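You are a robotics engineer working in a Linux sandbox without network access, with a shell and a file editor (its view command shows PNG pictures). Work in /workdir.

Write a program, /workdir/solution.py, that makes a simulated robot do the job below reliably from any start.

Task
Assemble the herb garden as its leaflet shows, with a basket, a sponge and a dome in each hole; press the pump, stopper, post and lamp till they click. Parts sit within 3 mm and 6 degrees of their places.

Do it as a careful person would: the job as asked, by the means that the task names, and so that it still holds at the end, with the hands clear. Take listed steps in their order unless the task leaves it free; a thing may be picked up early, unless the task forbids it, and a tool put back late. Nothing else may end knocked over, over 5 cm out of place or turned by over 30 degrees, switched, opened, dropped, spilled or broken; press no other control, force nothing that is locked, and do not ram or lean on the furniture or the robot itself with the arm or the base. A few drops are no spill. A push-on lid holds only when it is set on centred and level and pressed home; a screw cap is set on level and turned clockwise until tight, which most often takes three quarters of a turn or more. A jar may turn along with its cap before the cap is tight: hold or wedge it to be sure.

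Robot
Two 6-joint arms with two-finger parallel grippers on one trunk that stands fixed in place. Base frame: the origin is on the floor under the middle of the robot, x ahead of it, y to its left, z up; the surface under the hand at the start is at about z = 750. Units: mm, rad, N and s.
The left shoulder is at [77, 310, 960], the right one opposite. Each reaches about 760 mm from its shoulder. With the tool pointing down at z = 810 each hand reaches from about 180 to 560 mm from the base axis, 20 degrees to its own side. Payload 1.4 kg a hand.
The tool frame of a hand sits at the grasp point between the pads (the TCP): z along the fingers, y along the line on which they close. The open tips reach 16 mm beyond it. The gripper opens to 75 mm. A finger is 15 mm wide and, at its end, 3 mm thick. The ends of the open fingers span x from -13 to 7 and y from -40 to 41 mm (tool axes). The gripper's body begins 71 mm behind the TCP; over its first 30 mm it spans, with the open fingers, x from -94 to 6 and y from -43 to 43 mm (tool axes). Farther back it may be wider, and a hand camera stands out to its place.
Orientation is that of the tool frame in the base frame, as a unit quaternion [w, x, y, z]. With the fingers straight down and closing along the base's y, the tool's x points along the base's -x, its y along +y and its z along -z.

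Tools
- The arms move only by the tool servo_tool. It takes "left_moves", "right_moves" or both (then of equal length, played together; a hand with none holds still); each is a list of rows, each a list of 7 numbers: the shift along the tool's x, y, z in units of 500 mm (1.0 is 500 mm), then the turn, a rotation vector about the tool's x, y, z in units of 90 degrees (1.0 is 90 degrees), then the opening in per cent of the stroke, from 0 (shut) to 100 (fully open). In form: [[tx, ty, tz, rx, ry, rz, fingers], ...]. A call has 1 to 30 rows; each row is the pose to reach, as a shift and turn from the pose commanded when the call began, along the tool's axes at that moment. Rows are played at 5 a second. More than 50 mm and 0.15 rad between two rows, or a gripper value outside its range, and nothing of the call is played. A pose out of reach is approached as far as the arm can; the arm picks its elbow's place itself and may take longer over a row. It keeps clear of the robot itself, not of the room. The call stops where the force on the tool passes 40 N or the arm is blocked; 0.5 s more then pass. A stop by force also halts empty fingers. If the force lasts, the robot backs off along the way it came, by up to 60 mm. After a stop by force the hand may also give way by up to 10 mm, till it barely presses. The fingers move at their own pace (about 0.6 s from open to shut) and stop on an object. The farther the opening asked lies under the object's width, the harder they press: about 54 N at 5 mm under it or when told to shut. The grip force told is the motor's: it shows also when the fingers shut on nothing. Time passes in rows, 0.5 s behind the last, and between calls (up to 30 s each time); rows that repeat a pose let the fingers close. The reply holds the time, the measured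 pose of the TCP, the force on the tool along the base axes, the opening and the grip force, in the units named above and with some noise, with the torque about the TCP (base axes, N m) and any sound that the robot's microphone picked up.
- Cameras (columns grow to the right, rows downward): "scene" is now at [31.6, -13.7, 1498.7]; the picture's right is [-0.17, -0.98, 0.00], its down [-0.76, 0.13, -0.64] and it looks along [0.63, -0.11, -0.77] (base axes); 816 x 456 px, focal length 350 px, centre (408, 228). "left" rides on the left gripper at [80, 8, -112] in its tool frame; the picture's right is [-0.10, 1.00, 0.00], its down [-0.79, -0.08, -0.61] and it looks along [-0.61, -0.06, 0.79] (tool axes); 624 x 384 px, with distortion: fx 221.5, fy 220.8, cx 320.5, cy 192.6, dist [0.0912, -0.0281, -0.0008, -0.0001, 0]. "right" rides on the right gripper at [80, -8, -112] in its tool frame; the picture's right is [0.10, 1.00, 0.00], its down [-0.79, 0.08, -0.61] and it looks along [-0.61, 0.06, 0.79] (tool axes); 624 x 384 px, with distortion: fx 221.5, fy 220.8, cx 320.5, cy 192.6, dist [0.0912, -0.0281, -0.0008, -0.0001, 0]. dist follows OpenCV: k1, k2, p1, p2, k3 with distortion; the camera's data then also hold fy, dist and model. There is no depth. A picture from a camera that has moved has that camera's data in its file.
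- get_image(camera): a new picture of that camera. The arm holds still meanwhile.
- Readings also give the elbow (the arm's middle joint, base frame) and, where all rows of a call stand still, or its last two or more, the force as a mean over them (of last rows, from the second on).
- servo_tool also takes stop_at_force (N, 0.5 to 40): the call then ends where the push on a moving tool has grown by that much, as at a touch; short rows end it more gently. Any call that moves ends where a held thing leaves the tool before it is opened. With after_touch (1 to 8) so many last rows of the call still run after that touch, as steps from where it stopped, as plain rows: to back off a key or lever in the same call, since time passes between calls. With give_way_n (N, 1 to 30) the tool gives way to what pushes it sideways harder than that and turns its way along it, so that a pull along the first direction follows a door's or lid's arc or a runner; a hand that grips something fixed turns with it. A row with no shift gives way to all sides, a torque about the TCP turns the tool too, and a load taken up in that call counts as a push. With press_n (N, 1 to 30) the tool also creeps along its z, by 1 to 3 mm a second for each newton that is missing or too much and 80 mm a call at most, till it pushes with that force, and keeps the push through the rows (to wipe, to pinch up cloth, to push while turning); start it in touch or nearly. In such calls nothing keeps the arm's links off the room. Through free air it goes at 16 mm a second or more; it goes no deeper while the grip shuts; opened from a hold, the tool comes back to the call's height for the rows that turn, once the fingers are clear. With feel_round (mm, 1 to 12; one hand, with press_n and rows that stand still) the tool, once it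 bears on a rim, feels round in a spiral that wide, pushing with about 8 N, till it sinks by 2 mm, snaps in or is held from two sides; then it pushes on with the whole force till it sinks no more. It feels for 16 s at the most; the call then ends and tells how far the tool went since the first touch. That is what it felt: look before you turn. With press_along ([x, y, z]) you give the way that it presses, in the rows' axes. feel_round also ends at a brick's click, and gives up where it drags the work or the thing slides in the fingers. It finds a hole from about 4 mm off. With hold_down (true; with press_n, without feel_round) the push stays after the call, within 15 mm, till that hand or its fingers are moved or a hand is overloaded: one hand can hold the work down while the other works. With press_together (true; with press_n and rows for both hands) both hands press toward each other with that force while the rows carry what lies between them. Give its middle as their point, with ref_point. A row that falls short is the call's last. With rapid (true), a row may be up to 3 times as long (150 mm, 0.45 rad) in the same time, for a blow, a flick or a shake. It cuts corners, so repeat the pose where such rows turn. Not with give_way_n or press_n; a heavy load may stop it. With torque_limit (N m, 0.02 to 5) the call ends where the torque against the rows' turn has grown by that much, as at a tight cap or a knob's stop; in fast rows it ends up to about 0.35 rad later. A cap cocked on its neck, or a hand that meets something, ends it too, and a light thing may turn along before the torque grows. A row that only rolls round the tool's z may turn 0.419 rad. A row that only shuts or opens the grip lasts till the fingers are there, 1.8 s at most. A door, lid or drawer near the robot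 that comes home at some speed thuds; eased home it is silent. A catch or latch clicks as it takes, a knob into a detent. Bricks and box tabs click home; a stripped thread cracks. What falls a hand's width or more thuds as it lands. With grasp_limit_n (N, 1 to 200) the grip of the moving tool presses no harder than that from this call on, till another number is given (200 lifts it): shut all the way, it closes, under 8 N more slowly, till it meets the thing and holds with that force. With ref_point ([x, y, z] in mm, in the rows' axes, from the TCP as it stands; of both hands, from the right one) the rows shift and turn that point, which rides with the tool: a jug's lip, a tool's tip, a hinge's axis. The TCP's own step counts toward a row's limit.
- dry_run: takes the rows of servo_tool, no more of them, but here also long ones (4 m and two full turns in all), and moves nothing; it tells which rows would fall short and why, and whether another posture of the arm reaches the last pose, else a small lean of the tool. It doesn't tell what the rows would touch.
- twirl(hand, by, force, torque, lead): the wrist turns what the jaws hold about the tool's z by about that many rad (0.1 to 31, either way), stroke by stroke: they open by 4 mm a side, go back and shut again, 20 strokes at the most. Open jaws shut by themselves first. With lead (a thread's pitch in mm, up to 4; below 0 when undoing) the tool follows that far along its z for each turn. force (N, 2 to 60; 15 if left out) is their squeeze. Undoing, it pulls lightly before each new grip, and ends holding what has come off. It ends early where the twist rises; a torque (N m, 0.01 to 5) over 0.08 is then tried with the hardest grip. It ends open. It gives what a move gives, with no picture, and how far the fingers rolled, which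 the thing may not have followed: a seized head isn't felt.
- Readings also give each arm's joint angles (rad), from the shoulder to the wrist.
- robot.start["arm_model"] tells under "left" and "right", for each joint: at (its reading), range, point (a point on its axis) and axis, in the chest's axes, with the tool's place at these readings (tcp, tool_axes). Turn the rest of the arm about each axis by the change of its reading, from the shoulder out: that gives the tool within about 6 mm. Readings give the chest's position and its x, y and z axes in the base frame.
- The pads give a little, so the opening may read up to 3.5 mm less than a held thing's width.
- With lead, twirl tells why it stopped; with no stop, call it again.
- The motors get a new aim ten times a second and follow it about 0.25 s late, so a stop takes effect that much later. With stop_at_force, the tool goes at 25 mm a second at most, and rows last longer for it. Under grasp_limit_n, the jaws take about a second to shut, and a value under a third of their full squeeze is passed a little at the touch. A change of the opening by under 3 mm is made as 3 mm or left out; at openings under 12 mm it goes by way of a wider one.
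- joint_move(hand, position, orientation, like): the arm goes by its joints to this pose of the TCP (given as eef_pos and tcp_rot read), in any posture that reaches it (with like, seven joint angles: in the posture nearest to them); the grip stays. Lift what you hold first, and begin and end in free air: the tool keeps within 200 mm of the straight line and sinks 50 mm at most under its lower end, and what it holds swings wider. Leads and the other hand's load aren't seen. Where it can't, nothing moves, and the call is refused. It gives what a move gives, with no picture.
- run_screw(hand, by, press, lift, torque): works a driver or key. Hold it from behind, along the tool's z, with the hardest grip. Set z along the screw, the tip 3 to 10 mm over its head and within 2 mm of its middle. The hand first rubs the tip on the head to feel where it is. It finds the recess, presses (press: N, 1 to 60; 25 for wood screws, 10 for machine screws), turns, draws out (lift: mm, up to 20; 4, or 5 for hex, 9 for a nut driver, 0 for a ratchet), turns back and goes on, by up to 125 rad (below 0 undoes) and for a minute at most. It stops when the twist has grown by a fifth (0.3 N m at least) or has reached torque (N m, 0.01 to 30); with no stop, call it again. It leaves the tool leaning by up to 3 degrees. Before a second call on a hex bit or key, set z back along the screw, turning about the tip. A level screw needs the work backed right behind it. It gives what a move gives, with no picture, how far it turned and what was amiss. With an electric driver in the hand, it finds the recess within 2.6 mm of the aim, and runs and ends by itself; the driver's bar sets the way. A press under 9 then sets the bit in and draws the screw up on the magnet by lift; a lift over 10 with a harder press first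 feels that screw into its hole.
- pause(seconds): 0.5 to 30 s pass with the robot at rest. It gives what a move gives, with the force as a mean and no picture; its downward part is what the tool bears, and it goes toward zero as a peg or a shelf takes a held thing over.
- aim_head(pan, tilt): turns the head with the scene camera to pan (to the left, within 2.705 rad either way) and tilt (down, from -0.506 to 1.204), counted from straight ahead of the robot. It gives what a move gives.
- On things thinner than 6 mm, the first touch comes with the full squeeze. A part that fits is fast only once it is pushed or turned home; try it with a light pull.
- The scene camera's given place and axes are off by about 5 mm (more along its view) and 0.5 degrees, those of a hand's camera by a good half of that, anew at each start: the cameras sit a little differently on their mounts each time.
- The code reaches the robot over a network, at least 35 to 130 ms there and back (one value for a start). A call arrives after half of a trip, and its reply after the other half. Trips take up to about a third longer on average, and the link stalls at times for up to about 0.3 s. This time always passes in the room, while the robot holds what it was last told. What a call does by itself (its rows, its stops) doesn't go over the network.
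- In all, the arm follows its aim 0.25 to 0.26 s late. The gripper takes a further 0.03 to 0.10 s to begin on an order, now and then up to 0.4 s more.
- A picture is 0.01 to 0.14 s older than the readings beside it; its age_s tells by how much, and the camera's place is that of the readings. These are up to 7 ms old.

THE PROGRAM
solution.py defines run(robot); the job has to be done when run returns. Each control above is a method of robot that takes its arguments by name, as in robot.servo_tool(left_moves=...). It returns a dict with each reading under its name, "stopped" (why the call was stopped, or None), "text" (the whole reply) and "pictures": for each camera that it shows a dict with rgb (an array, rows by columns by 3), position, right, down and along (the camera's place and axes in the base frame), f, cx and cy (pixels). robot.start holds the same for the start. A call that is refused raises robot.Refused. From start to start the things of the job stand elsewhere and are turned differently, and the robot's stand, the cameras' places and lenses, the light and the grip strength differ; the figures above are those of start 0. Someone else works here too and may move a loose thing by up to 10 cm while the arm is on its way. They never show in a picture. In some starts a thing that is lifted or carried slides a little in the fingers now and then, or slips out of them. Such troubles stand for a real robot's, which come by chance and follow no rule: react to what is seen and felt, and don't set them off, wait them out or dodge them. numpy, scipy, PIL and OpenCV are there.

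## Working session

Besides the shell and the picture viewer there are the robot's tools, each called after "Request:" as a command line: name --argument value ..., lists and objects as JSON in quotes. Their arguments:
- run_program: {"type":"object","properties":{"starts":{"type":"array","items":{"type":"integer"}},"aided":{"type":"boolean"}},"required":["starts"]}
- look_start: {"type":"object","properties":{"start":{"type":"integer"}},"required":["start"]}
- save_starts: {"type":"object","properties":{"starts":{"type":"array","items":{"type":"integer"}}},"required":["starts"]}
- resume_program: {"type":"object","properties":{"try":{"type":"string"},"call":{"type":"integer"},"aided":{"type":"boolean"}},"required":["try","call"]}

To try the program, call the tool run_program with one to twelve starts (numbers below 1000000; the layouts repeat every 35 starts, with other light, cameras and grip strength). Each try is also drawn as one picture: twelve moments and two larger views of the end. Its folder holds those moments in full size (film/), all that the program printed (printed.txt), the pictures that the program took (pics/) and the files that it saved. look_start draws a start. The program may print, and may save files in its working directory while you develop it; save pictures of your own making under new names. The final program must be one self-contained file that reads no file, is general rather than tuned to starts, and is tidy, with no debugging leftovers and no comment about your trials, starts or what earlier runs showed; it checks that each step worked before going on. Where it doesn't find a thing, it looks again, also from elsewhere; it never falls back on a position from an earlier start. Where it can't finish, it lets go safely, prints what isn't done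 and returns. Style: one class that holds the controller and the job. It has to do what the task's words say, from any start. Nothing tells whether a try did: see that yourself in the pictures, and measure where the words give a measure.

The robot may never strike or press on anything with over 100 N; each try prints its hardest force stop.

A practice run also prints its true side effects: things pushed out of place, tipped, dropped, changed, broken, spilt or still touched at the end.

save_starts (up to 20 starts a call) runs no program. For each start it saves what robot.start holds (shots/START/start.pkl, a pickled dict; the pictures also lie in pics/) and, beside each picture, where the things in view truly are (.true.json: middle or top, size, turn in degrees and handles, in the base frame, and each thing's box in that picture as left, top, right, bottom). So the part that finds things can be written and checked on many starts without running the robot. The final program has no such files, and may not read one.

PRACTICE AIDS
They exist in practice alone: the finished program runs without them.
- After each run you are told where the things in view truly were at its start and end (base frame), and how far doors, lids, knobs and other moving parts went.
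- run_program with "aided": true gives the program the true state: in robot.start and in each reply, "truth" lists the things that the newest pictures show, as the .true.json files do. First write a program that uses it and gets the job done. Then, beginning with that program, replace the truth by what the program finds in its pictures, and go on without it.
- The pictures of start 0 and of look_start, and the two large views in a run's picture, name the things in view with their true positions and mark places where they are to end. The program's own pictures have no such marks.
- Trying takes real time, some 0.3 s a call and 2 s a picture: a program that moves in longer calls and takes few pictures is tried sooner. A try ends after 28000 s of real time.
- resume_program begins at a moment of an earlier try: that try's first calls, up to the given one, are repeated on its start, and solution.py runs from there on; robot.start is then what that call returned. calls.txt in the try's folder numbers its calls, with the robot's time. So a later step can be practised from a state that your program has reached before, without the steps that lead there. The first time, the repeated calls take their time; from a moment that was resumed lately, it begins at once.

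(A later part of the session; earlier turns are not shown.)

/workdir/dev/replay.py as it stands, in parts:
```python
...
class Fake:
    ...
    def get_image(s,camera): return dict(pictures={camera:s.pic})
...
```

```bash
cd /workdir; sed -n 352,530p solution.py
```

```text
    for _ in range(4):
        weighted = slope.T * trusted(weight, offset - slope @ step, reach)
        total = prior + weighted @ slope
        step = np.linalg.solve(total, weighted @ offset - prior @ drift)
    return step, total


# -------------------------------------------------------------------------------- the kit

TABLE, TRAY_FLOOR, TRAY_RIM, TANK_RIM = 750.0, 24.0, 30.0, 75.0
HOLES = [(x, y) for y in (29, -29) for x in (-66, 66)]
FILLER, PEG = (0, -42), (0, 82.5)

# A part's frame has its origin under its middle (the lamp's: under its cap) and z upward.
TOP = dict(material=LIT, rims=(1,), crease=True, sides=False)
UNSEEN = dict(material=LIT, rims=(), sides=False)
TRAY = join(block(279.6, 320.2, 29.5, 30, WOOD, corner=11, sides=False, solid=False, step=10))
PIN = dict(width=18, depth=12, material=BLACK, corner=2, step=2)
COVERED_TANK = join(without(join(block(240, 135, 0, 75, corner=14, solid=False, step=5, **TOP),
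                                 block(36, 31, 0, 75, y=82, **TOP)), (-18.5, 18.5), (66, 69)),
                    frame(240, 135, 4, 0, 75), block(232, 127, 0, 6, **UNSEEN), block(low=75, high=96.5, y=PEG[1], **PIN))
TANK = join(COVERED_TANK, block(231, 126, 6, 75, corner=10, hole=True, step=5, **TOP), frame(50, 40, 3, 6, 12),
            block(50, 40, 6, 12, GREEN, solid=False), block(43, 33.5, 6, 12, GREEN, hole=True))
PUMP = join(block(40.4, 30.4, 1.5, 29.5, SLATE, crease=True, step=2), lathe([(4, 30), (4, 42)], **UNSEEN))
DECK = join(block(230, 125.5, 0, 6, GREEN, corner=10, sides=False, step=6),
            *[lathe([(17, 0), (17, 6)], GREEN, *hole, hole=True, rims=(1,)) for hole in HOLES],
            lathe([(9.8, 0), (9.8, 6)], GREEN, *FILLER, hole=True, rims=(1,)), block(12, 34, 6, 27, y=5, **UNSEEN))
STOPPER = join(lathe([(12.4, 7.4), (12.5, 19.8)], BLUE, crease=True), lathe([(9, 1), (9.5, 8)], BLUE, rims=(0,)))
COLLAR = join(lathe([(19.8, 36), (19.9, 43), (18.5, 47.8)], BLACK, crease=True), lathe([(16, 36), (16, 48)], hole=True, **TOP))
BASKET = join(COLLAR, lathe([(10.4, .3), (16, 36)], BLACK, rims=(0,)))
RACK = lathe([(30, 0), (30, 19)], **UNSEEN)
RACKED_BASKET = join(RACK, COLLAR, lathe([(15, 20), (15.5, 36)], BLACK, rims=(0,), sides=False))
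DIMPLE = lathe([(3.6, 50), (3.6, 55)], hole=True, **TOP)
SPONGE = join(lathe([(6.8, .2), (11.5, 30), (12.3, 42), (12.4, 54.7)], BROWN, crease=True), DIMPLE)
RACKED_SPONGE = join(RACK, lathe([(11.9, 20), (13.6, 55)], BROWN, crease=True), DIMPLE)
DOME = join(lathe([(24, .3), (23.7, 25.4), (22.1, 31), (17.8, 34.6), (12, 36)], CLEAR))
POST = join(block(27, 21, 0, 160, STEEL, crease=True, step=4), block(low=160, high=181.5, **PIN))
LAMP = without(join(block(198.6, 47.5, 0, 16.2, y=-82.5, corner=12, step=5, **TOP), block(28, 45.5, 0, 16.2, y=-36.3, **TOP),
                    block(32.4, 27.3, 0, 27.7, step=2, **TOP)), (-13.5, 13.5), (-62, -56))

# core: radius and height of a disc that shows the part's material from anywhere above.
# repeat: the turn after which it looks the same, 0 if it is round.
KINDS = dict(
    tray=Record(count=2, shape=TRAY, material=WOOD, core=(125, 24), repeat=180),
    tank=Record(count=1, shape=TANK, material=WHITE, core=(55, 50), repeat=360),
    deck=Record(count=1, shape=DECK, material=GREEN, core=(50, 4), repeat=360),
    lamp=Record(count=1, shape=LAMP, material=WHITE, core=(10, 24), repeat=360),
    post=Record(count=1, shape=POST, material=STEEL, core=(8, 110), repeat=180),
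    stopper=Record(count=1, shape=STOPPER, material=BLUE, core=(10, 18), repeat=0),
    dome=Record(count=4, shape=DOME, material=CLEAR, core=(18, 24), repeat=0),
    basket=Record(count=4, shape=BASKET, material=BLACK, core=(17, 44), repeat=0),
    sponge=Record(count=4, shape=SPONGE, material=BROWN, core=(9, 42), repeat=0),
    pump=Record(count=1, shape=PUMP, material=SLATE, core=(14, 24), repeat=180))
RACKED = dict(basket=RACKED_BASKET, sponge=RACKED_SPONGE)

# How each part is held. widths: by the direction (degrees) in which the hand faces it; y and tip: the place
# of the pinch and the height of the fingertips on it; lift: how far above that the fingers are clear of it;
# force: of the grip.
GRIPS = dict(
    tank=Record(widths={0: 12, 90: 18, 180: 12, 270: 18}, y=PEG[1], tip=83, lift=40, force=200),
    pump=Record(widths={0: 32, 90: 42}, y=0, tip=14, lift=46, force=200),
    deck=Record(widths={90: 14, 270: 14}, y=2, tip=10, lift=40, force=200),
    stopper=Record(widths={0: 26}, y=0, tip=11.5, lift=40, force=200),
    basket=Record(widths={0: 40}, y=0, tip=38, lift=40, force=10),
    sponge=Record(widths={0: 27}, y=0, tip=43, lift=40, force=5),
    dome=Record(widths={0: 47}, y=0, tip=9, lift=46, force=8),
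    post=Record(widths={0: 21, 90: 27}, y=0, tip=112, lift=88, force=200),
    lamp=Record(widths={90: 32, 270: 32}, y=-4, tip=7.5, lift=40, force=200))
# How each part goes in. play: how far off its seat it may start. Heights over the seat: arrive, where it is
# clear of the tank; hover, from which it is lowered; stages, each an aim and the height that it must then be
# under; proud, up to which it counts as seated.
FITS = dict(
    pump=Record(play=.7, arrive=90, hover=16, stages=[(-2, 4.5)], proud=4.5),
    deck=Record(play=.6, arrive=31, hover=16, stages=[(-4, 6)], proud=2.5),
    stopper=Record(play=.7, arrive=32, hover=17, stages=[(-1, 5)], proud=5),
    basket=Record(play=1.2, arrive=60, hover=45, stages=[(26, 33), (2, 13)], proud=6),
    sponge=Record(play=1.2, arrive=70, hover=55, stages=[(36, 43), (13, 19)], proud=6),
    dome=Record(play=.8, arrive=37, hover=22, stages=[(2, 7.5)], proud=5),
    post=Record(play=.7, arrive=61, hover=31, stages=[(12, 19), (3, 12)], proud=12),
    lamp=Record(play=.7, arrive=46, hover=31, stages=[(12, 19), (8, 17)], proud=15))
TILTS = (*range(0, 50, 6), -6, -12, -18, -24)  # degrees by which the fingers may point ahead
PINCH, FINGERTIPS = shift(-1, 0, 10), shift(4, 0, 16)  # in the tool's frame

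# The leaflet's steps: the part, what it sits on, and its seats there.
STEPS = [('pump', 'tank', [shift(z=6)]), ('deck', 'tank', [shift(z=68)]), ('stopper', 'deck', [shift(*FILLER, -2.5)]),
         *[(name, 'deck', [shift(*hole, z) for hole in HOLES]) for name, z in (('basket', -30.5), ('sponge', -28), ('dome', 5.5))],
         ('post', 'tank', [shift(*PEG, 75)]), ('lamp', 'post', [shift(z=160)])]
CLICKING = ('pump', 'stopper', 'post', 'lamp')
# The height of the face on which a part is pressed, and the fingers' opening for it.
PRESSED = dict(pump=(30, 16), deck=(27, 0), stopper=(20, 0), post=(182, 0), lamp=(28, 0))
PUSHES = (4, 10, 15, 19, 23, 27, 31, 35)
TALL = ('post', 'lamp')  # their seats are hidden from the hand that holds them, and they are pressed in its grip

# Back edge (x) and thickness (y) of a finger along the tool's z; its front edge is at x = 6.
FINGER = [(-45, -44.7, 22.1), (-25, -34.4, 13.5), (-3, -20.8, 5.9), (10, -10.5, 4.0), (16, -5.0, 2.7)]
FINGERS = {side: join(loft([oblong(6 - back, thick, z, (6 + back) / 2, side * thick / 2) for z, back, thick in FINGER],
                           BLACK, rims=(4,), step=2), block(60, 30, -64, -45, x=-24, y=side * 15, **UNSEEN)) for side in (-1, 1)}
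PALM = join(block(100, 130, -200, -64, x=-44, **UNSEEN))
HAND = join(PALM, block(100, 50, -175, -98, x=56, **UNSEEN), block(90, 90, -280, -200, x=-44, **UNSEEN))
FINGER_POINTS = np.array([(x, y, z) for z in (16, 10, 3, -4, -12, -22, -33, -45, -60)
                          for back, thick in [[np.interp(z, *np.transpose(FINGER)[[0, k]]) for k in (1, 2)]]
                          for x in np.linspace(back - 2 - max(0, -45 - z), 7, 3 + (z < 0) + (z < -20)) for y in (0, thick)])
BODY_POINTS = np.array([*itertools.product(np.linspace(-94, 6, 11), np.linspace(-43, 43, 9), (-65,)),
                        *itertools.product((-94, -44, 6), (-43, -15, 15, 43), (-90, -115))])
CAMERA_POINTS = np.array([*itertools.product((72, 88, 105), (-24, 0, 24), (-101, -120, -140)),
                          *itertools.product((20, 45), (-15, 15), (-135, -165))])
AHEAD, BETWEEN_FINGERS = shift(2, 0, 178), shift(-92, 0, 187)  # places that a hand's camera sees well
MOUNTS = dict(left=from_twist([80, 7.9, -111.1, -.4968, -.548, 1.602]),
              right=from_twist([80, -7.9, -111.1, -.534, -.484, 1.4165]))

# -------------------------------------------------------------------------------- the arm

LOWEST = np.array([-2.583, -1.536, .035, -1.536, .035, -2.059])
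HIGHEST = np.array([3.019, 2.059, 3.054, 1.536, 3.107, 2.059])
UPPER_ARM, FOREARM, FOREARM_SLANT = 264.0, np.hypot(245, 60), np.arctan2(245, 60)
STIFFNESS = np.array([80, 80, 80, 10, 10, 10]) * 1e3  # N mm per rad
FRICTION = np.array([6, 15, 11, 10, 10, 8]) * 1e-3  # rad by which each joint trails its aim
TREMOR = FRICTION * (1, 1, -1, 1, 1, 1)
HELD_UP = 7  # mm over its goal at which a hand counts as resting on something
ROW_UNITS = np.array([500] * 3 + [np.pi / 2] * 3)
ROBOT_PLATE = hull([oblong(300, 760, z, x=-5) for z in (880, 915)])
WRIST_TO_TOOL = shift(44, 0, 166.3)


def shoulder(sign):
    """Foot of an arm; sign is 1 for the right arm and -1 for the left one."""
    return np.array([60.0, -300.0 * sign, 960.0])


def forward(sign, q):
    return (pose(shoulder(sign)) @ turn('z', sign * q[0]) @ shift(20) @ turn('y', q[1]) @ shift(z=UPPER_ARM)
            @ turn('y', q[2] - np.pi / 2) @ shift(245, 0, 60) @ turn('y', q[3]) @ shift(74)
            @ turn('z', sign * (np.pi / 2 - q[4])) @ turn('y', np.pi / 2) @ turn('z', sign * q[5]) @ WRIST_TO_TOOL)


def backward(sign, T):
    """Joint angles for a tool pose; beyond the reach, those of the stretched arm pointing there."""
    wrist = T[:3, 3] - T[:3, :3] @ WRIST_TO_TOOL[:3, 3] - shoulder(sign)
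    swing = np.arctan2(wrist[1], wrist[0])
    local = turn('z', -swing) @ T
    pitch, sway = np.arctan2(-local[2, 2], local[0, 2]), np.arcsin(np.clip(local[1, 2], -1, 1))
    out, up = np.hypot(*wrist[:2]) - 20 - 74 * np.cos(pitch), wrist[2] + 74 * np.sin(pitch)
    bend = np.arccos(np.clip((out ** 2 + up ** 2 - UPPER_ARM ** 2 - FOREARM ** 2) / (2 * UPPER_ARM * FOREARM), -1, 1))
    lift = np.arctan2(out, up) - np.arctan2(FOREARM * np.sin(bend), UPPER_ARM + FOREARM * np.cos(bend))
    rest = (turn('y', pitch) @ turn('z', sway) @ turn('y', np.pi / 2)).T @ local
    return np.array([sign * swing, lift, bend + np.pi / 2 - FOREARM_SLANT, pitch - lift - bend + FOREARM_SLANT,
                     np.pi / 2 - sign * sway, sign * np.arctan2(rest[1, 0], rest[0, 0])])


def leeway(q):
    """How far (rad) the joints are from their stops, and the elbow from being stretched."""
    return min((q - LOWEST).min(), (HIGHEST - q).min(), (q[2] - np.pi / 2 + FOREARM_SLANT - .25) / 2)


def jacobian(sign, q):
    """Shift and turn of the tool, along the base's axes, per rad of each joint."""
    return np.kron(np.eye(2), forward(sign, q)[:3, :3]) @ derivative(lambda joints: forward(sign, joints), q)


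# -------------------------------------------------------------------------------- the job

# Spreads of a part's pose: shifts in mm and turns in rad, in its own frame.
STANDING = np.array([.35, .35, .001, 1e-5, 1e-5, .004])  # from one picture to the next
UNSURE = np.array([8, 8, .01, 1e-4, 1e-4, .12])
SEATED = np.array([.05, .05, .05, 1e-4, 1e-4, 1e-4])
FREE = np.array([4, 4, 4, .1, .1, .1])
# Those of a held part, at the pinch: y runs from finger to finger and z upward.
GRIPPED = np.array([1.2, .4, 1.2, .008, .02, .01])
CREEPING = np.array([.1, .05, .7, .001, .008, .002])  # from one picture to the next
SLIPPED = np.array([.7, .2, 5, .004, .01, .004])
KNOCKED = np.array([.8, .2, 5, .004, .12, .004])
ROLLED = np.array([0, 0, 0, .05, 0, 0])  # more for a racked part, which may tip as the fingers shut
HEAD_ERROR = np.array([5, 5, 7, .009, .009, .009])
GROPING = [(0, 0), (0, 0), *circle(1.8, 0)[::9, :2]]
DARK = ('basket', 'sponge', 'pump')
WORKSPACE = (420, -150), (250, 520)  # middle and extent
PLAY = np.array([3, 3, 3, .003, .004, .004, .006, .006, .006])  # of an arm's foot and joints
```

```bash
cd /workdir; cat > dev/probe.py <<'EOF'
import numpy as np
def show(r, tag):
    print(tag, {k: np.round(r[k], 2).tolist() for k in r if k.startswith(('left_', 'right_')) and any(w in k for w in ('pos', 'rot', 'force', 'opening'))}, r.get('stopped'))
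    for t in r.get('truth') or []:
        if t['name'].split()[-1] in ('basket', 'sponge', 'dome', 'tank', 'deck'):
            print('   ', t['name'], t['centre'], t.get('yaw'), t.get('tilt'))
def run(robot):
    print(robot.start.get('text', '')[:900])
    show(robot.start, 'start')
    for cam in ('scene', 'left', 'right'):
        r = robot.get_image(camera=cam)
        if cam != 'right':
            show(r, cam)
EOF
cp dev/probe.py solution.py
```

```text
(no output)
```

Request:
resume_program --try "031_start229" --call 334 --aided true

```text
start 229: the program ran to its end; ended at 738 s after 3 calls; force stops 0; side effects: hg dome is still touched; picture: runs/032_start229/film.png
truly, at the start (base frame, mm): garden tank middle [430.0, -166.0, 798.0], turned -175.0 degrees; planting deck middle [298.0, -445.0, 787.0], turned -90.0 degrees; net basket middle [500.0, 271.0, 798.0], turned -90.0 degrees; seed sponge middle [428.0, 271.0, 802.0], turned -90.0 degrees; sprouting dome middle [352.0, 273.0, 792.0], turned -90.0 degrees; net basket middle [500.0, 200.0, 798.0], turned -90.0 degrees; seed sponge middle [428.0, 200.0, 802.0], turned -90.0 degrees; sprouting dome middle [352.0, 201.0, 792.0], turned -90.0 degrees; net basket middle [500.0, 129.0, 798.0], turned -90.0 degrees; seed sponge middle [428.0, 129.0, 802.0], turned -90.0 degrees; sprouting dome middle [352.0, 129.0, 792.0], turned -90.0 degrees; net basket middle [500.0, 58.0, 798.0], turned -90.0 degrees; seed sponge middle [428.0, 58.0, 802.0], turned -90.0 degrees; sprouting dome middle [352.0, 56.0, 792.0], turned -90.0 degrees; water pump middle [270.0, 95.0, 795.0], turned -90.0 degrees; filler stopper middle [270.0, 205.0, 784.0], turned -90.0 degrees
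truly, at the end (base frame, mm): garden tank middle [293.0, -114.0, 798.0], turned -90.0 degrees; planting deck middle [278.0, -115.0, 831.0], turned -90.0 degrees; net basket middle [318.0, -82.0, 839.0], turned -39.0 degrees; seed sponge middle [319.0, -89.0, 839.0], turned 7.0 degrees; sprouting dome middle [386.0, -161.0, 773.0], turned -163.0 degrees; net basket middle [249.0, -49.0, 811.0], turned -143.0 degrees; seed sponge middle [249.0, -47.0, 818.0], turned -134.0 degrees; sprouting dome middle [247.0, -48.0, 847.0], turned -90.0 degrees; net basket middle [250.0, -181.0, 811.0], turned -141.0 degrees; seed sponge middle [250.0, -183.0, 818.0], turned -139.0 degrees; sprouting dome middle [352.0, 129.0, 792.0], turned -90.0 degrees; net basket middle [307.0, -182.0, 811.0], turned -123.0 degrees; seed sponge middle [308.0, -182.0, 817.0], turned -102.0 degrees; sprouting dome middle [352.0, 56.0, 792.0], turned -90.0 degrees; filler stopper middle [236.0, -115.0, 825.0], turned -60.0 degrees; lamp post middle [498.0, -365.0, 865.0], turned -90.0 degrees
, -0.1, 960.1]
chest axes: [[1.0, 0.0, 0.0], [0.0, 1.0, 0.0], [0.0, 0.0, 1.0]]
head pan, tilt: [-0.035, 0.871]
heard: thud
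start {'left_eef_pos': [241.5, -51.8, 850.7], 'left_tcp_rot': [0.0, 0.16, 0.99, -0.01], 'left_force': [-1.7, 1.8, -0.5], 'left_opening': 47.0, 'left_finger_force': 6.6, 'right_eef_pos': [148.0, -563.0, 1010.6], 'right_tcp_rot': [0.05, 0.48, 0.87, -0.06], 'right_force': [-1.3, 1.0, 0.4], 'right_opening': 38.2, 'right_finger_force': 0.1} None
    garden tank [293.0, -114.0, 798.0] -90.0 0
    planting deck [278.0, -115.0, 831.0] -90.0 0
    net basket [318.0, -82.0, 839.0] -39.0 76
    seed sponge [319.0, -89.0, 839.0] 7.0 76
    sprouting dome [412.0, -188.0, 775.0] -136.0 105
    net basket [249.0, -49.0, 811.0] -143.0 0
    seed sponge [249.0, -47.0, 818.0] -134.0 0
    sprouting dome [247.0, -48.0, 847.0] -90.0 0
    net basket [250.0, -181.0, 811.0] -141.0 0
    seed sponge [250.0, -183.0, 818.0] -139.0 0
    sprouting dome [352.0, 129.0, 792.0] -90.0 0
    net basket [307.0, -182.0, 811.0] -123.0 0
    seed sponge [308.0, -182.0, 817.0] -102.0 0
    sprouting dome [352.0, 56.0, 792.0] -90.0 0
scene {} None
    garden tank [293.0, -114.0, 798.0] -90.0 0
    planting deck [278.0, -115.0, 831.0] -90.0 0
    net basket [318.0, -82.0, 839.0] -39.0 76
    seed sponge [319.0, -89.0, 839.0] 7.0 76
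    sprouting dome [411.0, -188.0, 776.0] -138.0 109
    net basket [249.0, -49.0, 811.0] -143.0 0
    seed sponge [249.0, -47.0, 818.0] -134.0 0
    sprouting dome [247.0, -48.0, 847.0] -90.0 0
    net basket [250.0, -181.0, 811.0] -141.0 0
    seed sponge [250.0, -183.0, 818.0] -139.0 0
    sprouting dome [352.0, 129.0, 792.0] -90.0 0
    net basket [307.0, -182.0, 811.0] -123.0 0
    seed sponge [308.0, -182.0, 817.0] -102.0 0
    sprouting dome [352.0, 56.0, 792.0] -90.0 0
left {} None
    garden tank [293.0, -114.0, 798.0] -90.0 0
    planting deck [278.0, -115.0, 831.0] -90.0 0
    net basket [318.0, -82.0, 839.0] -39.0 76
    seed sponge [319.0, -89.0, 839.0] 7.0 76
    sprouting dome [399.0, -180.0, 774.0] -154.0 143
    net basket [249.0, -49.0, 811.0] -143.0 0
    seed sponge [249.0, -47.0, 818.0] -134.0 0
    sprouting dome [247.0, -48.0, 847.0] -90.0 0
    net basket [250.0, -181.0, 811.0] -141.0 0
    seed sponge [250.0, -183.0, 818.0] -139.0 0
    sprouting dome [352.0, 129.0, 792.0] -90.0 0
    net basket [307.0, -182.0, 811.0] -123.0 0
    seed sponge [308.0, -182.0, 817.0] -102.0 0
    sprouting dome [352.0, 56.0, 792.0] -90.0 0
```

Request:
resume_program --try "031_start229" --call 332 --aided true

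```text
start 229: the program ran to its end; ended at 735 s after 3 calls; force stops 0; side effects: hg dome is still touched; picture: runs/033_start229/film.png
truly, at the start (base frame, mm): garden tank middle [430.0, -166.0, 798.0], turned -175.0 degrees; planting deck middle [298.0, -445.0, 787.0], turned -90.0 degrees; net basket middle [500.0, 271.0, 798.0], turned -90.0 degrees; seed sponge middle [428.0, 271.0, 802.0], turned -90.0 degrees; sprouting dome middle [352.0, 273.0, 792.0], turned -90.0 degrees; net basket middle [500.0, 200.0, 798.0], turned -90.0 degrees; seed sponge middle [428.0, 200.0, 802.0], turned -90.0 degrees; sprouting dome middle [352.0, 201.0, 792.0], turned -90.0 degrees; net basket middle [500.0, 129.0, 798.0], turned -90.0 degrees; seed sponge middle [428.0, 129.0, 802.0], turned -90.0 degrees; sprouting dome middle [352.0, 129.0, 792.0], turned -90.0 degrees; net basket middle [500.0, 58.0, 798.0], turned -90.0 degrees; seed sponge middle [428.0, 58.0, 802.0], turned -90.0 degrees; sprouting dome middle [352.0, 56.0, 792.0], turned -90.0 degrees; water pump middle [270.0, 95.0, 795.0], turned -90.0 degrees; filler stopper middle [270.0, 205.0, 784.0], turned -90.0 degrees
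truly, at the end (base frame, mm): garden tank middle [292.0, -114.0, 798.0], turned -90.0 degrees; planting deck middle [277.0, -114.0, 831.0], turned -90.0 degrees; net basket middle [306.0, -47.0, 811.0], turned -146.0 degrees; seed sponge middle [306.0, -46.0, 818.0], turned -130.0 degrees; sprouting dome middle [304.0, -48.0, 841.0], turned 0.0 degrees; net basket middle [248.0, -48.0, 811.0], turned -135.0 degrees; seed sponge middle [248.0, -46.0, 818.0], turned -135.0 degrees; sprouting dome middle [247.0, -48.0, 864.0], turned -90.0 degrees; net basket middle [249.0, -180.0, 811.0], turned -149.0 degrees; seed sponge middle [248.0, -179.0, 818.0], turned -150.0 degrees; sprouting dome middle [352.0, 129.0, 792.0], turned -90.0 degrees; net basket middle [306.0, -180.0, 811.0], turned -124.0 degrees; seed sponge middle [305.0, -181.0, 818.0], turned -101.0 degrees; sprouting dome middle [352.0, 56.0, 792.0], turned -90.0 degrees; filler stopper middle [235.0, -114.0, 825.0], turned -60.0 degrees; lamp post middle [498.0, -365.0, 865.0], turned -90.0 degrees
taken
start {'left_eef_pos': [241.7, -51.7, 870.3], 'left_tcp_rot': [0.0, 0.16, 0.99, -0.01], 'left_force': [0.4, -1.4, -0.4], 'left_opening': 47.2, 'left_finger_force': 6.8, 'right_eef_pos': [147.9, -562.9, 1010.8], 'right_tcp_rot': [0.05, 0.48, 0.87, -0.06], 'right_force': [0.2, 0.7, 0.4], 'right_opening': 38.2, 'right_finger_force': 0.1} None
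    garden tank [292.0, -114.0, 798.0] -90.0 0
    planting deck [277.0, -114.0, 831.0] -90.0 0
    net basket [306.0, -47.0, 811.0] -146.0 0
    seed sponge [306.0, -46.0, 818.0] -130.0 0
    sprouting dome [304.0, -48.0, 841.0] 0.0 0
    net basket [248.0, -48.0, 811.0] -135.0 0
    seed sponge [248.0, -46.0, 818.0] -135.0 0
    sprouting dome [247.0, -48.0, 864.0] -90.0 0
    net basket [249.0, -180.0, 811.0] -149.0 0
    seed sponge [248.0, -179.0, 818.0] -150.0 0
    sprouting dome [352.0, 129.0, 792.0] -90.0 0
    net basket [306.0, -180.0, 811.0] -124.0 0
    seed sponge [305.0, -181.0, 818.0] -101.0 0
    sprouting dome [352.0, 56.0, 792.0] -90.0 0
scene {} None
    garden tank [292.0, -114.0, 798.0] -90.0 0
    planting deck [277.0, -114.0, 831.0] -90.0 0
    net basket [306.0, -47.0, 811.0] -146.0 0
    seed sponge [306.0, -46.0, 818.0] -130.0 0
    sprouting dome [304.0, -48.0, 841.0] 0.0 0
    net basket [248.0, -48.0, 811.0] -135.0 0
    seed sponge [248.0, -46.0, 818.0] -135.0 0
    sprouting dome [247.0, -48.0, 864.0] -90.0 0
    net basket [249.0, -180.0, 811.0] -149.0 0
    seed sponge [248.0, -179.0, 818.0] -150.0 0
    sprouting dome [352.0, 129.0, 792.0] -90.0 0
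    net basket [306.0, -180.0, 811.0] -124.0 0
    seed sponge [305.0, -181.0, 818.0] -101.0 0
    sprouting dome [352.0, 56.0, 792.0] -90.0 0
left {} None
    garden tank [292.0, -114.0, 798.0] -90.0 0
    planting deck [277.0, -114.0, 831.0] -90.0 0
    net basket [306.0, -47.0, 811.0] -146.0 0
    seed sponge [306.0, -46.0, 818.0] -130.0 0
    sprouting dome [304.0, -48.0, 841.0] 0.0 0
    net basket [248.0, -48.0, 811.0] -135.0 0
    seed sponge [248.0, -46.0, 818.0] -135.0 0
    sprouting dome [247.0, -48.0, 864.0] -90.0 0
    net basket [249.0, -180.0, 811.0] -149.0 0
    seed sponge [248.0, -179.0, 818.0] -150.0 0
    sprouting dome [352.0, 129.0, 792.0] -90.0 0
    net basket [306.0, -180.0, 811.0] -124.0 0
    seed sponge [305.0, -181.0, 818.0] -101.0 0
    sprouting dome [352.0, 56.0, 792.0] -90.0 0
```

Request:
resume_program --try "031_start229" --call 333 --aided true

```text
start 229: the program ran to its end; ended at 737 s after 3 calls; force stops 0; side effects: hg dome is still touched; picture: runs/034_start229/film.png
truly, at the start (base frame, mm): garden tank middle [430.0, -166.0, 798.0], turned -175.0 degrees; planting deck middle [298.0, -445.0, 787.0], turned -90.0 degrees; net basket middle [500.0, 271.0, 798.0], turned -90.0 degrees; seed sponge middle [428.0, 271.0, 802.0], turned -90.0 degrees; sprouting dome middle [352.0, 273.0, 792.0], turned -90.0 degrees; net basket middle [500.0, 200.0, 798.0], turned -90.0 degrees; seed sponge middle [428.0, 200.0, 802.0], turned -90.0 degrees; sprouting dome middle [352.0, 201.0, 792.0], turned -90.0 degrees; net basket middle [500.0, 129.0, 798.0], turned -90.0 degrees; seed sponge middle [428.0, 129.0, 802.0], turned -90.0 degrees; sprouting dome middle [352.0, 129.0, 792.0], turned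 -90.0 degrees; net basket middle [500.0, 58.0, 798.0], turned -90.0 degrees; seed sponge middle [428.0, 58.0, 802.0], turned -90.0 degrees; sprouting dome middle [352.0, 56.0, 792.0], turned -90.0 degrees; water pump middle [270.0, 95.0, 795.0], turned -90.0 degrees; filler stopper middle [270.0, 205.0, 784.0], turned -90.0 degrees
truly, at the end (base frame, mm): garden tank middle [292.0, -114.0, 798.0], turned -90.0 degrees; planting deck middle [277.0, -114.0, 831.0], turned -90.0 degrees; net basket middle [306.0, -47.0, 811.0], turned -146.0 degrees; seed sponge middle [306.0, -46.0, 818.0], turned -130.0 degrees; sprouting dome middle [304.0, -48.0, 841.0], turned 0.0 degrees; net basket middle [248.0, -48.0, 811.0], turned -136.0 degrees; seed sponge middle [248.0, -48.0, 818.0], turned -135.0 degrees; sprouting dome middle [248.0, -48.0, 845.0], turned -91.0 degrees; net basket middle [249.0, -180.0, 811.0], turned -149.0 degrees; seed sponge middle [248.0, -179.0, 818.0], turned -150.0 degrees; sprouting dome middle [352.0, 129.0, 792.0], turned -90.0 degrees; net basket middle [305.0, -180.0, 811.0], turned -124.0 degrees; seed sponge middle [305.0, -181.0, 818.0], turned -101.0 degrees; sprouting dome middle [352.0, 56.0, 792.0], turned -90.0 degrees; filler stopper middle [235.0, -114.0, 825.0], turned -60.0 degrees; lamp post middle [498.0, -365.0, 865.0], turned -90.0 degrees
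22]
chest position: [0.1, -0.1, 960.1]
chest axes: [[1.0, 0.0, 0.0], [0.0, 1.0, 0.0], [0.0, 0.0, 1.0]]
head pan, tilt: [-0.035, 0.871]
start {'left_eef_pos': [242.3, -51.7, 850.5], 'left_tcp_rot': [0.0, 0.16, 0.99, -0.01], 'left_force': [-0.7, -0.1, 1.8], 'left_opening': 47.2, 'left_finger_force': 6.9, 'right_eef_pos': [148.1, -563.0, 1010.6], 'right_tcp_rot': [0.05, 0.48, 0.87, -0.06], 'right_force': [-1.3, 1.0, 0.4], 'right_opening': 38.2, 'right_finger_force': 0.1} None
    garden tank [292.0, -114.0, 798.0] -90.0 0
    planting deck [277.0, -114.0, 831.0] -90.0 0
    net basket [306.0, -47.0, 811.0] -146.0 0
    seed sponge [306.0, -46.0, 818.0] -130.0 0
    sprouting dome [304.0, -48.0, 841.0] 0.0 0
    net basket [248.0, -48.0, 811.0] -136.0 0
    seed sponge [248.0, -49.0, 818.0] -135.0 1
    sprouting dome [248.0, -48.0, 845.0] -91.0 5
    net basket [249.0, -180.0, 811.0] -149.0 0
    seed sponge [248.0, -179.0, 818.0] -150.0 0
    sprouting dome [352.0, 129.0, 792.0] -90.0 0
    net basket [305.0, -180.0, 811.0] -124.0 0
    seed sponge [305.0, -181.0, 818.0] -101.0 0
    sprouting dome [352.0, 56.0, 792.0] -90.0 0
scene {} None
    garden tank [292.0, -114.0, 798.0] -90.0 0
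    planting deck [277.0, -114.0, 831.0] -90.0 0
    net basket [306.0, -47.0, 811.0] -146.0 0
    seed sponge [306.0, -46.0, 818.0] -130.0 0
    sprouting dome [304.0, -48.0, 841.0] 0.0 0
    net basket [248.0, -48.0, 811.0] -136.0 0
    seed sponge [248.0, -48.0, 818.0] -135.0 1
    sprouting dome [248.0, -48.0, 845.0] -91.0 5
    net basket [249.0, -180.0, 811.0] -149.0 0
    seed sponge [248.0, -179.0, 818.0] -150.0 0
    sprouting dome [352.0, 129.0, 792.0] -90.0 0
    net basket [305.0, -180.0, 811.0] -124.0 0
    seed sponge [305.0, -181.0, 818.0] -101.0 0
    sprouting dome [352.0, 56.0, 792.0] -90.0 0
left {} None
    garden tank [292.0, -114.0, 798.0] -90.0 0
    planting deck [277.0, -114.0, 831.0] -90.0 0
    net basket [306.0, -47.0, 811.0] -146.0 0
    seed sponge [306.0, -46.0, 818.0] -130.0 0
    sprouting dome [304.0, -48.0, 841.0] 0.0 0
    net basket [248.0, -48.0, 811.0] -136.0 0
    seed sponge [248.0, -48.0, 818.0] -135.0 1
    sprouting dome [248.0, -48.0, 845.0] -91.0 5
    net basket [249.0, -180.0, 811.0] -149.0 0
    seed sponge [248.0, -179.0, 818.0] -150.0 0
    sprouting dome [352.0, 129.0, 792.0] -90.0 0
    net basket [305.0, -180.0, 811.0] -124.0 0
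    seed sponge [305.0, -181.0, 818.0] -101.0 0
    sprouting dome [352.0, 56.0, 792.0] -90.0 0
```

```bash
cd /workdir; cp dev/final_v2.py solution.py; sed -n 531,953p solution.py
```

```text
class HerbGarden:
    """Controls both arms and assembles the herb garden.

    One filter holds the errors of the three cameras and the poses of all things. Each of them
    has a slot in doubt, their common covariance.
    """

    def __init__(self, robot):
        self.robot, self.reading, self.doubt = robot, robot.start, np.zeros((0, 0))
        self.head = Record(name='scene', held=None, gains=[], state=np.zeros(6), slot=self.new_slot(covariance(HEAD_ERROR)))
        self.arms = self.left, self.right = self.new_arm('left', -1), self.new_arm('right', 1)
        self.kit = [Record(kind=name, shape=RACKED.get(name, kind.shape), material=kind.material, core=kind.core,
                           T=None, holder=None, match=None, last_seen=None, mistaken=[], place=None, done=False,
                           drift=covariance(STANDING), slot=self.new_slot(covariance(UNSURE)))
                    for name, kind in KINDS.items() for _ in range(kind.count)]
        self.tank = next(thing for thing in self.kit if thing.kind == 'tank')
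        self.last_arm = self.last_moved = self.right
        self.clicks, self.placed, self.trouble = 0, None, None

    def new_slot(self, doubt):
        self.doubt = block_diag(self.doubt, doubt)
        return slice(len(self.doubt) - len(doubt), len(self.doubt))

    def forget(self, thing, doubt):
        """Marks a thing's pose as known only within this covariance."""
        self.doubt[thing.slot], self.doubt[:, thing.slot] = 0, 0
        self.doubt[thing.slot, thing.slot] = doubt

    def new_arm(self, name, sign):
        """An arm's state is what its readings miss: joint offsets, a shift of its foot, and joint play."""
        arm = Record(name=name, sign=sign, state=np.zeros(15), mount=MOUNTS[name], mount_looks=0, gains=[], held=None,
                     mount_weight=np.diag([1 / 3] * 3 + [1 / .004] * 3) ** 2, grip=75.0, hold=0,
                     pinch=None, slip=SLIPPED, plan=None, tried=[])
        arm.command = self.read_pose(arm)
        arm.last_seen = backward(sign, arm.command)
        tip = jacobian(sign, backward(sign, pose((400, -200 * sign, 830)) @ tool(0, 0)))[:3] / 7
        offsets = np.eye(6) / .05 ** 2 + tip.T @ tip
        arm.slot = self.new_slot(block_diag(np.linalg.inv(offsets), np.diag(PLAY ** 2)))
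        return arm

    # ---------------------------------------------------------------- where everything is

    def read_pose(self, arm):
        w, x, y, z = self.reading[arm.name + '_tcp_rot']
        return pose(self.reading[arm.name + '_eef_pos'], Rotation.from_quat([x, y, z, w]).as_matrix())

    def opening(self, arm):
        return self.reading[arm.name + '_opening']

    @staticmethod
    def fading(arm, q):
        """The share of the joint play last seen that still holds at these joint angles."""
        return np.exp(-(np.linalg.norm(q - arm.last_seen) / .9) ** 2)

    def true_pose(self, arm, q, state=None):
        state = arm.state if state is None else state
        play = self.fading(arm, q) * state[6:]
        return pose(play[:3]) @ forward(arm.sign, q + state[:6] + play[3:])

    def joints_for(self, arm, T):
        """The joint readings at which the tool truly stands at T."""
        play = self.fading(arm, backward(arm.sign, T) - arm.state[:6]) * arm.state[6:]
        return backward(arm.sign, pose(-play[:3]) @ T) - arm.state[:6] - play[3:]

    def joints(self, arm):
        return backward(arm.sign, self.read_pose(arm))

    def hand(self, arm):
        return self.true_pose(arm, self.joints(arm))

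    def where(self, thing):
        """A thing's pose is kept relative to its holder: a hand, the tank or nothing."""
        if thing.holder is None:
            return thing.T
        return (self.hand(thing.holder) if self.is_held(thing) else self.where(thing.holder)) @ thing.T

    def is_held(self, thing):
        return among(thing.holder, self.arms)

    def other(self, arm):
        return self.left if arm is self.right else self.right

    @property
    def things(self):
        """The things of the kit whose places are known."""
        return [thing for thing in self.kit if thing.T is not None and (thing.holder is not self.tank or self.tank.T is not None)]

    def missing(self, kind):
        return [thing for thing in self.kit if thing.kind == kind and thing.T is None]

    def loosen(self, thing, T):
        """Notes that a thing is on its own at about this pose, or at an unknown one."""
        if self.is_held(thing):
            thing.holder.held = None
        thing.last_seen, thing.T, thing.holder, thing.done = self.where(thing), T, None, False
        if T is not None:
            self.forget(thing, covariance(UNSURE if lean(T) < 2 else FREE, level(T)))
            thing.drift = covariance(STANDING, level(T))

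    def note_grip(self, arm):
        """Notes that the held part has newly come to rest in the fingers."""
        pinch = inv(arm.held.T) @ PINCH
        arm.pinch = pose(pinch[:3, 3]) @ spin(heading(pinch @ spin(90)) - 90)
        self.forget(arm.held, covariance(GRIPPED + ROLLED * (arm.held.kind in RACKED), arm.pinch))
        arm.held.drift = covariance(CREEPING, arm.pinch)

    def all(self, kind):
        return [thing for thing in self.things if thing.kind == kind]

    def loose(self, kind):
        return [thing for thing in self.all(kind) if thing.holder is None]

    def floor(self, places, tanks=(), rims=False):
        """Height of the table or tray at each place, or of the floor or deck of a given tank, or near a tray's rim."""
        height = np.full(np.shape(places)[:-1], TABLE)
        parts = [((152, 172), TRAY_RIM), ((133, 153), TRAY_FLOOR)] if rims else [((140, 160), TRAY_FLOOR)]
        floors = [(tray.T, *part) for part in parts for tray in self.all('tray')]
        floors += [(tank.T, (116, 63), 6 if tank.shape is TANK else 74) for tank in tanks]
        for T, extent, z in floors:
            local = (np.asarray(places)[..., :2] - T[:2, 3]) @ T[:2, :2]
            height = np.where((np.abs(local) < extent).all(-1), TABLE + z, height)
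        return height

    # ----------------------------------------------------------------------------- seeing

    def eye_pose(self, view, state):
        if view.eye is self.head:
            return view.told @ from_twist(state)
        return self.true_pose(view.eye, view.q, state) @ view.eye.mount

    def in_view(self, view, thing):
        """A thing's pose in the camera's frame."""
        if thing.holder is view.eye:
            return inv(view.eye.mount) @ thing.T
        return inv(view.T) @ self.where(thing)

    def covers(self, view):
        """All that may hide something in this view, as (thing or None, shape, pose in the camera's frame)."""
        found = [(thing, thing.shape, self.in_view(view, thing)) for thing in self.things if thing.shape.hulls]
        for arm in self.arms:
            T, body = (inv(arm.mount), PALM) if arm is view.eye else (inv(view.T) @ self.hand(arm), HAND)
            found += [(None, body, T), *[(None, FINGERS[side], T @ shift(y=side * self.opening(arm) / 2)) for side in FINGERS]]
        return found

    @staticmethod
    def trace(view, thing, T, covers):
        """Outline of a thing at T, less what the covers hide."""
        def apart(shape, place):
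            ranges = np.linalg.norm([T[:3, 3], place[:3, 3]], axis=1)
            halves = np.arcsin(np.minimum(np.array([thing.shape.radius, shape.radius]) / ranges, 1))
            return np.arccos(np.clip(T[:3, 3] @ place[:3, 3] / ranges.prod(), -1, 1)) > halves.sum()
        near = [(shape, place) for other, shape, place in covers
                if other is None or other is not thing and not apart(shape, place)]
        return outline(view, thing.shape, T, near)

    def snap(self, eye):
        """Takes a picture and places its camera by what is known so far."""
        picture = self.robot.get_image(camera=eye.name)['pictures'][eye.name]
        gains = balance(picture) if len(eye.gains) < 3 else None
        if gains is not None:
            eye.gains.append(gains)
        view = read_picture(picture, np.mean(eye.gains, 0) if eye.gains else 1)
        view.eye = eye
        for arm in self.arms:
            if arm.held is not None and arm is not eye:
                self.age(arm, self.joints(arm))
        if eye is not self.head:
            view.q, view.opening = backward(eye.sign, view.told @ inv(MOUNTS[eye.name])), self.opening(eye)
            self.age(eye, view.q)
            if eye.held is None and view.opening > 50 and eye.mount_looks < 6:
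                self.match_fingers(view)
        view.T = self.eye_pose(view, eye.state)
        return view

    def age(self, arm, q):
        """Lets what is known of an arm's play fade, now that it has moved on to these joint angles."""
        kept = np.r_[np.ones(6), np.full(9, self.fading(arm, q))]
        stirred = min(.15, .01 + 10 * np.linalg.norm(q - arm.last_seen))
        arm.state, arm.last_seen = arm.state * kept, q
        self.doubt[arm.slot] *= kept[:, None]
        self.doubt[:, arm.slot] *= kept
        self.doubt[arm.slot, arm.slot] += np.diag(np.r_[np.full(6, 1e-7), PLAY ** 2 * (1 + stirred - kept[6:] ** 2)])

    def match_fingers(self, view):
        """Finds where the camera really sits on the hand from the open fingers in its picture."""
        arm, mount = view.eye, view.eye.mount
        for reach in (12, 9, 6, 4, 3, 2) if arm.mount_looks < 2 else (3, 2):
            rows = []
            for side, finger in FINGERS.items():
                T = inv(mount) @ shift(y=side * view.opening / 2)
                line = outline(view, finger, T)
                rows.append(np.c_[slopes(view, line, T)[1], np.transpose(find_edges(view, line, reach))][line.pixels[:, 1] < 250])
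            slope, offset, weight = np.split(np.vstack(rows), (6, 7), 1)
            step, total = robust_step(slope, offset[:, 0], weight[:, 0], reach, arm.mount_weight, to_twist(inv(arm.mount) @ mount))
            mount = mount @ from_twist(step)
        arm.mount, arm.mount_weight, arm.mount_looks = mount, total / (3 if arm.mount_looks < 2 else 1), arm.mount_looks + 1

    def sweep(self, view, things, doubt, pivot, count):
        """The twist about a pivot in the camera's frame, within the doubt, that best lays these things on the picture."""
        covers = self.covers(view)
        placed = [(thing, self.in_view(view, thing)) for thing in things]
        lines = [(self.trace(view, thing, T, covers), T) for thing, T in placed]
        points = np.vstack([np.zeros((0, 3))] + [apply(inv(pivot) @ T, line.points) for line, T in lines])
        if len(points) < 20:
            return np.zeros(6)
        some = np.linspace(0, len(points) - 1, min(250, len(points))).astype(int)
        line = Record(normals=np.vstack([line.normals for line, _ in lines])[some],
                      material=np.concatenate([line.material for line, _ in lines])[some])
        root, random, best = np.linalg.cholesky(doubt), np.random.default_rng(0), np.zeros((1, 6))
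        for count, width, gap in ((count, 1.3, 3), (600, .4, 2.5), (400, .15, 2)):
            tries = np.vstack([best, best[np.arange(count) % len(best)] + width * random.normal(size=(count, 6))])
            moves = tries @ root.T
            moved = points[some] @ Rotation.from_rotvec(-moves[:, 3:]).as_matrix() + moves[:, None, :3]
            scores = agreement(view, line, project(view, apply(pivot, moved)), gap) * (1 - .004 * (tries ** 2).sum(1))
            best = tries[np.argsort(-scores)[:10]]
        return root @ best[0]

    def measure(self, view, thing, covers, reach):
        """Slopes, offsets and weights of a thing's edges; sets its match from 0 to 1, or None if it is unseen."""
        T = self.in_view(view, thing)
        line, thing.match = self.trace(view, thing, T, covers), None
        if len(line.points) < 10:
            return None
        offset, weight = find_edges(view, line, reach)
        trust = trusted(weight * EDGE_WEIGHT, offset, reach) + 1e-9
        swelling = (1 - (1 + EDGE_BIAS ** 2 * trust.sum()) ** -.5) * trust / trust.sum()
        own, camera, offset = [rows - swelling @ rows for rows in (*slopes(view, line, T), offset)]
        thing.match = np.mean(weight * np.exp(-(offset / (.75 * reach)) ** 2))
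        return Record(thing=thing, line=line, own=own, camera=camera, offset=offset, weight=weight * EDGE_WEIGHT)

    def match_one(self, view, thing, doubt, reaches=(4, 3, 2, 2)):
        """Moves one thing alone until its outline lies on the picture's edges."""
        before = thing.T
        for reach in reaches:
            edges = self.measure(view, thing, self.covers(view), reach)
            if edges is not None:
                step, _ = robust_step(edges.own, edges.offset, edges.weight, reach, np.linalg.inv(doubt),
                                      to_twist(inv(before) @ thing.T))
                thing.T = thing.T @ from_twist(step)

    def sweep_eye(self, view, things):
        """The change of the camera's state, within its doubt, that best lays these things on the picture."""
        eye = view.eye
        slope, doubt = derivative(lambda state: self.eye_pose(view, state), eye.state), self.doubt[eye.slot, eye.slot]
        spread = slope @ doubt @ slope.T
        twist = self.sweep(view, things, spread, np.eye(4), 8000 if np.trace(spread[3:, 3:]) > .001 else 1500)
        return doubt @ slope.T @ np.linalg.solve(spread, to_twist(inv(from_twist(twist))))

    def filter_rows(self, view, edges, eye_moves):
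        """How a thing's edges move with each entry of the filter, their offsets and their weights."""
        thing, holder, own = edges.thing, edges.thing.holder, edges.own
        slope = np.zeros((len(own), len(self.doubt)))
        slope[:, thing.slot] = own
        if holder is not view.eye:
            slope[:, view.eye.slot] = edges.camera @ eye_moves
            if holder is self.tank:
                slope[:, holder.slot] = own @ derivative(lambda twist: from_twist(twist) @ thing.T, np.zeros(6))
            elif holder is not None:
                q = self.joints(holder)
                slope[:, holder.slot] = own @ derivative(lambda state: self.true_pose(holder, q, state) @ thing.T, holder.state)
        return slope, edges.offset, edges.weight * (thing.match > .25)

    def match(self, view, things):
        """Moves the camera and the things until their outlines lie on the picture's edges. Tells whether they do."""
        eye, eyes, known = view.eye, [self.head, *self.arms], self.things
        poses, states, prior = [thing.T for thing in known], [other.state for other in eyes], np.linalg.inv(self.doubt)
        fixed, drift = [thing for thing in things if not self.is_held(thing)], np.zeros(len(prior))

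        def move():
            for thing, T in zip(known, poses):
                thing.T = T @ from_twist(drift[thing.slot])
            for other, state in zip(eyes, states):
                other.state = state + drift[other.slot]
            view.T = self.eye_pose(view, eye.state)
        drift[eye.slot] = self.sweep_eye(view, fixed)
        for reach in (7, 5, 4, 3, 3, 2, 2):
            move()
            covers, eye_moves = self.covers(view), derivative(lambda state: self.eye_pose(view, state), eye.state)
            seen = [edges for thing in things for edges in [self.measure(view, thing, covers, reach)] if edges]
            if seen:
                rows = [self.filter_rows(view, edges, eye_moves) for edges in seen]
                step, total = robust_step(*map(np.concatenate, zip(*rows)), reach, prior, drift)
                drift += step
        fitting = sum(len(edges.offset) for edges in seen if edges.thing.match > .4 and among(edges.thing, fixed))
        placed = fitting >= 60 if fixed else bool(seen)
        if placed:
            self.doubt = np.linalg.inv(total)
        drift *= placed
        move()
        return placed

    def refit(self, view, thing, spread, frame):
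        """Tries poses round a thing's supposed one, spread in a frame on it. Tells whether one fits clearly better."""
        def shown():
            return len(self.trace(view, thing, self.in_view(view, thing), self.covers(view)).points) + 1
        before, score, count = thing.T, self.likeness(view, thing), shown()
        twist = self.sweep(view, [thing], covariance(spread), self.in_view(view, thing) @ frame, 2500)
        thing.T = before @ frame @ from_twist(twist) @ inv(frame)
        self.match_one(view, thing, covariance(spread, frame))
        surprise = np.linalg.norm(to_twist(inv(before @ frame) @ thing.T @ frame) / spread)
        if self.likeness(view, thing) * min(1, shown() / count) ** .5 > max(score + .07 + .02 * surprise, .3):
            return True
        thing.T = before
        return False

    def follow_post(self, view, post):
        """Finds how far the held post has slid, by the step from its shaft to its dark pin. Tells whether it has."""
        T, slides = self.in_view(view, post), np.arange(-20, 45, .5)
        eye = inv(T)[:2, 3]
        front = np.sign(eye) * (np.abs(eye) == np.abs(eye).max())

        def brightness(half, heights):
            points = np.array([(*(front * half + front[::-1] * side), z) for z in heights for side in (-4, 0, 4)])
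            return tone(sample(view.rgb, project(view, apply(T, points - slides[:, None, None] * (0, 0, 1)))))[..., 0].mean(1)
        steps = brightness((13.5, 10.5), (155, 157, 159)) - brightness((9, 6), (161, 163, 165, 168))
        slide = slides[steps.argmax()]
        if steps.max() < .7 or abs(slide) < 4:
            return False
        post.T = post.T @ shift(z=-slide)
        return True

    def look(self, eye):
        """Takes a picture and corrects all that is known by it."""
        view, load = self.snap(eye), eye.held
        for thing in self.things:
            self.doubt[thing.slot, thing.slot] += thing.drift
        if load is not None:
            slip = eye.slip + ROLLED * (load.kind in RACKED)
            moved = self.follow_post(view, load) if load.kind == 'post' else self.refit(view, load, slip, eye.pinch)
            if moved or eye.slip is KNOCKED:
                self.note_grip(eye)
        eye.slip = SLIPPED
        if not self.match(view, self.things) and load is not None:
            self.match(view, [load])
        return view

    # ---------------------------------------------------------------------------- finding

    @staticmethod
    def core(thing):
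        radius, height = thing.core
        return np.vstack([circle(radius, height)[::3], circle(radius / 2, height)[::6]])

    def search(self, view, thing, centre, extent):
        """Likely standing poses of a thing within the extent round a place, as (score, pose)."""
        back, big = inv(view.T), thing.core[0] > 30
        pitch = np.linalg.norm(view.T[:3, 3] - [*centre[:2], TABLE]) / view.focal[0] * (3 if big else 1.3)
        axes = [np.arange(c - e, c + e, pitch) for c, e in zip(centre, np.broadcast_to(extent, 2))]
        places = np.stack(np.meshgrid(*axes), -1).reshape(-1, 2)
        places = np.c_[places, np.full(len(places), TABLE) if thing.kind in ('tray', 'tank') else self.floor(places, self.all('tank'))]
        colour = filling(view, thing.material, project(view, apply(back, places[:, None] + self.core(thing))))
        likely = colour > max(.15, .45 * colour.max())
        places, colour, found = places[likely], colour[likely], []
        tiles = places[:, :2] // (200 if big else 80)
        turns = (48, 135) if thing.kind == 'tray' else (0, KINDS[thing.kind].repeat or 1)  # trays stand lengthwise
        yaws = range(*turns, 3 if big or thing.kind == 'lamp' else 10)
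        for tile in np.unique(tiles, axis=0):
            here = np.flatnonzero((tiles == tile).all(1))
            for yaw in yaws:
                line = outline(view, thing.shape, back @ pose(places[here].mean(0)) @ spin(yaw))
                if len(line.points) < 12:
                    continue
                some = np.linspace(0, len(line.points) - 1, min(70, len(line.points))).astype(int)
                pixels = project(view, apply(back, places[here, None] + apply(spin(yaw), line.points[some])))
                line = Record(normals=line.normals[some], material=line.material[some])
                scores = colour[here] * agreement(view, line, pixels, 2.5 if big else 1.5)
                found += [(scores[i], pose(places[here[i]]) @ spin(yaw)) for i in np.argsort(-scores)[:3 if big else 40]]
        return found

    def likeness(self, view, thing):
        """How well a thing's edges and colour fit the picture where it is thought to be, from 0 to 1."""
        covers = self.covers(view)
        edges = self.measure(view, thing, covers, 2)
        if edges is None:
            return 0
        core = apply(self.in_view(view, thing), self.core(thing))
        for other, shape, place in covers:
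            if other is not thing:
                core = core[~hidden(apply(inv(place), core), inv(place)[:3, 3], shape.hulls, 0)]
        pixels = project(view, core)
        pixels = pixels[in_picture(view, pixels)]
        colour = filling(view, thing.material, pixels) if len(pixels) > 3 else .6
        return (thing.match * agreement(view, edges.line, edges.line.pixels[None], 1.5)[0] * colour) ** (1 / 3)

    def is_taken(self, thing, T):
        """Whether the thing would stand within another one at T."""
        if thing.kind == 'tray':
            return any(distance(T, other.T) < 270 for other in self.all('tray') if other is not thing)
        radius, height = thing.core
        points = apply(T, np.vstack([circle(radius, z)[::6] for z in (height / 2, height)] + [[0, 0, height / 2], [0, 0, 4]]))
        return any(clearance(apply(inv(self.where(other)), points), other.shape.hulls) < 0 for other in self.things
                   if not among(thing, (other, other.holder)) and distance(T, self.where(other)) < 200)

    def find(self, view, thing, candidates):
        """Puts a missing thing at the best of the candidate poses, if one fits. Tells whether one did."""
        tried, best = [], (.45, None)
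        for _, T in sorted(candidates, key=first, reverse=True):
            if any(distance(T, other) < 15 and abs(wrap(heading(T) - heading(other))) < 25 for other in tried):
                continue
            mistaken = view.eye is self.head and any(distance(T, other) < 15 for other in thing.mistaken)
            if not mistaken and not self.is_taken(thing, T):
                tried.append(T)
                thing.T = T
                self.match_one(view, thing, covariance(UNSURE, level(T)))
                best = max(best, (self.likeness(view, thing), thing.T), key=first)
            if len(tried) == 5:
                break
        thing.match, thing.T = best
        if thing.T is not None:
            self.loosen(thing, thing.T)
        return thing.T is not None

    def discover(self, view, kinds, areas=None):
        """Looks in a view for the missing things of these kinds; in the areas (middle, extent), else where they belong."""
        for kind in kinds:
            usual = [WORKSPACE] if kind in ('tray', 'tank') else [(tray.T[:2, 3], 145) for tray in self.all('tray')]
            missing = self.missing(kind)
            candidates = missing and [entry for area in areas or usual for entry in self.search(view, missing[0], *area)]
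            for thing in missing:
                if not self.find(view, thing, candidates):
                    break

    # ----------------------------------------------------------------------------- moving
```

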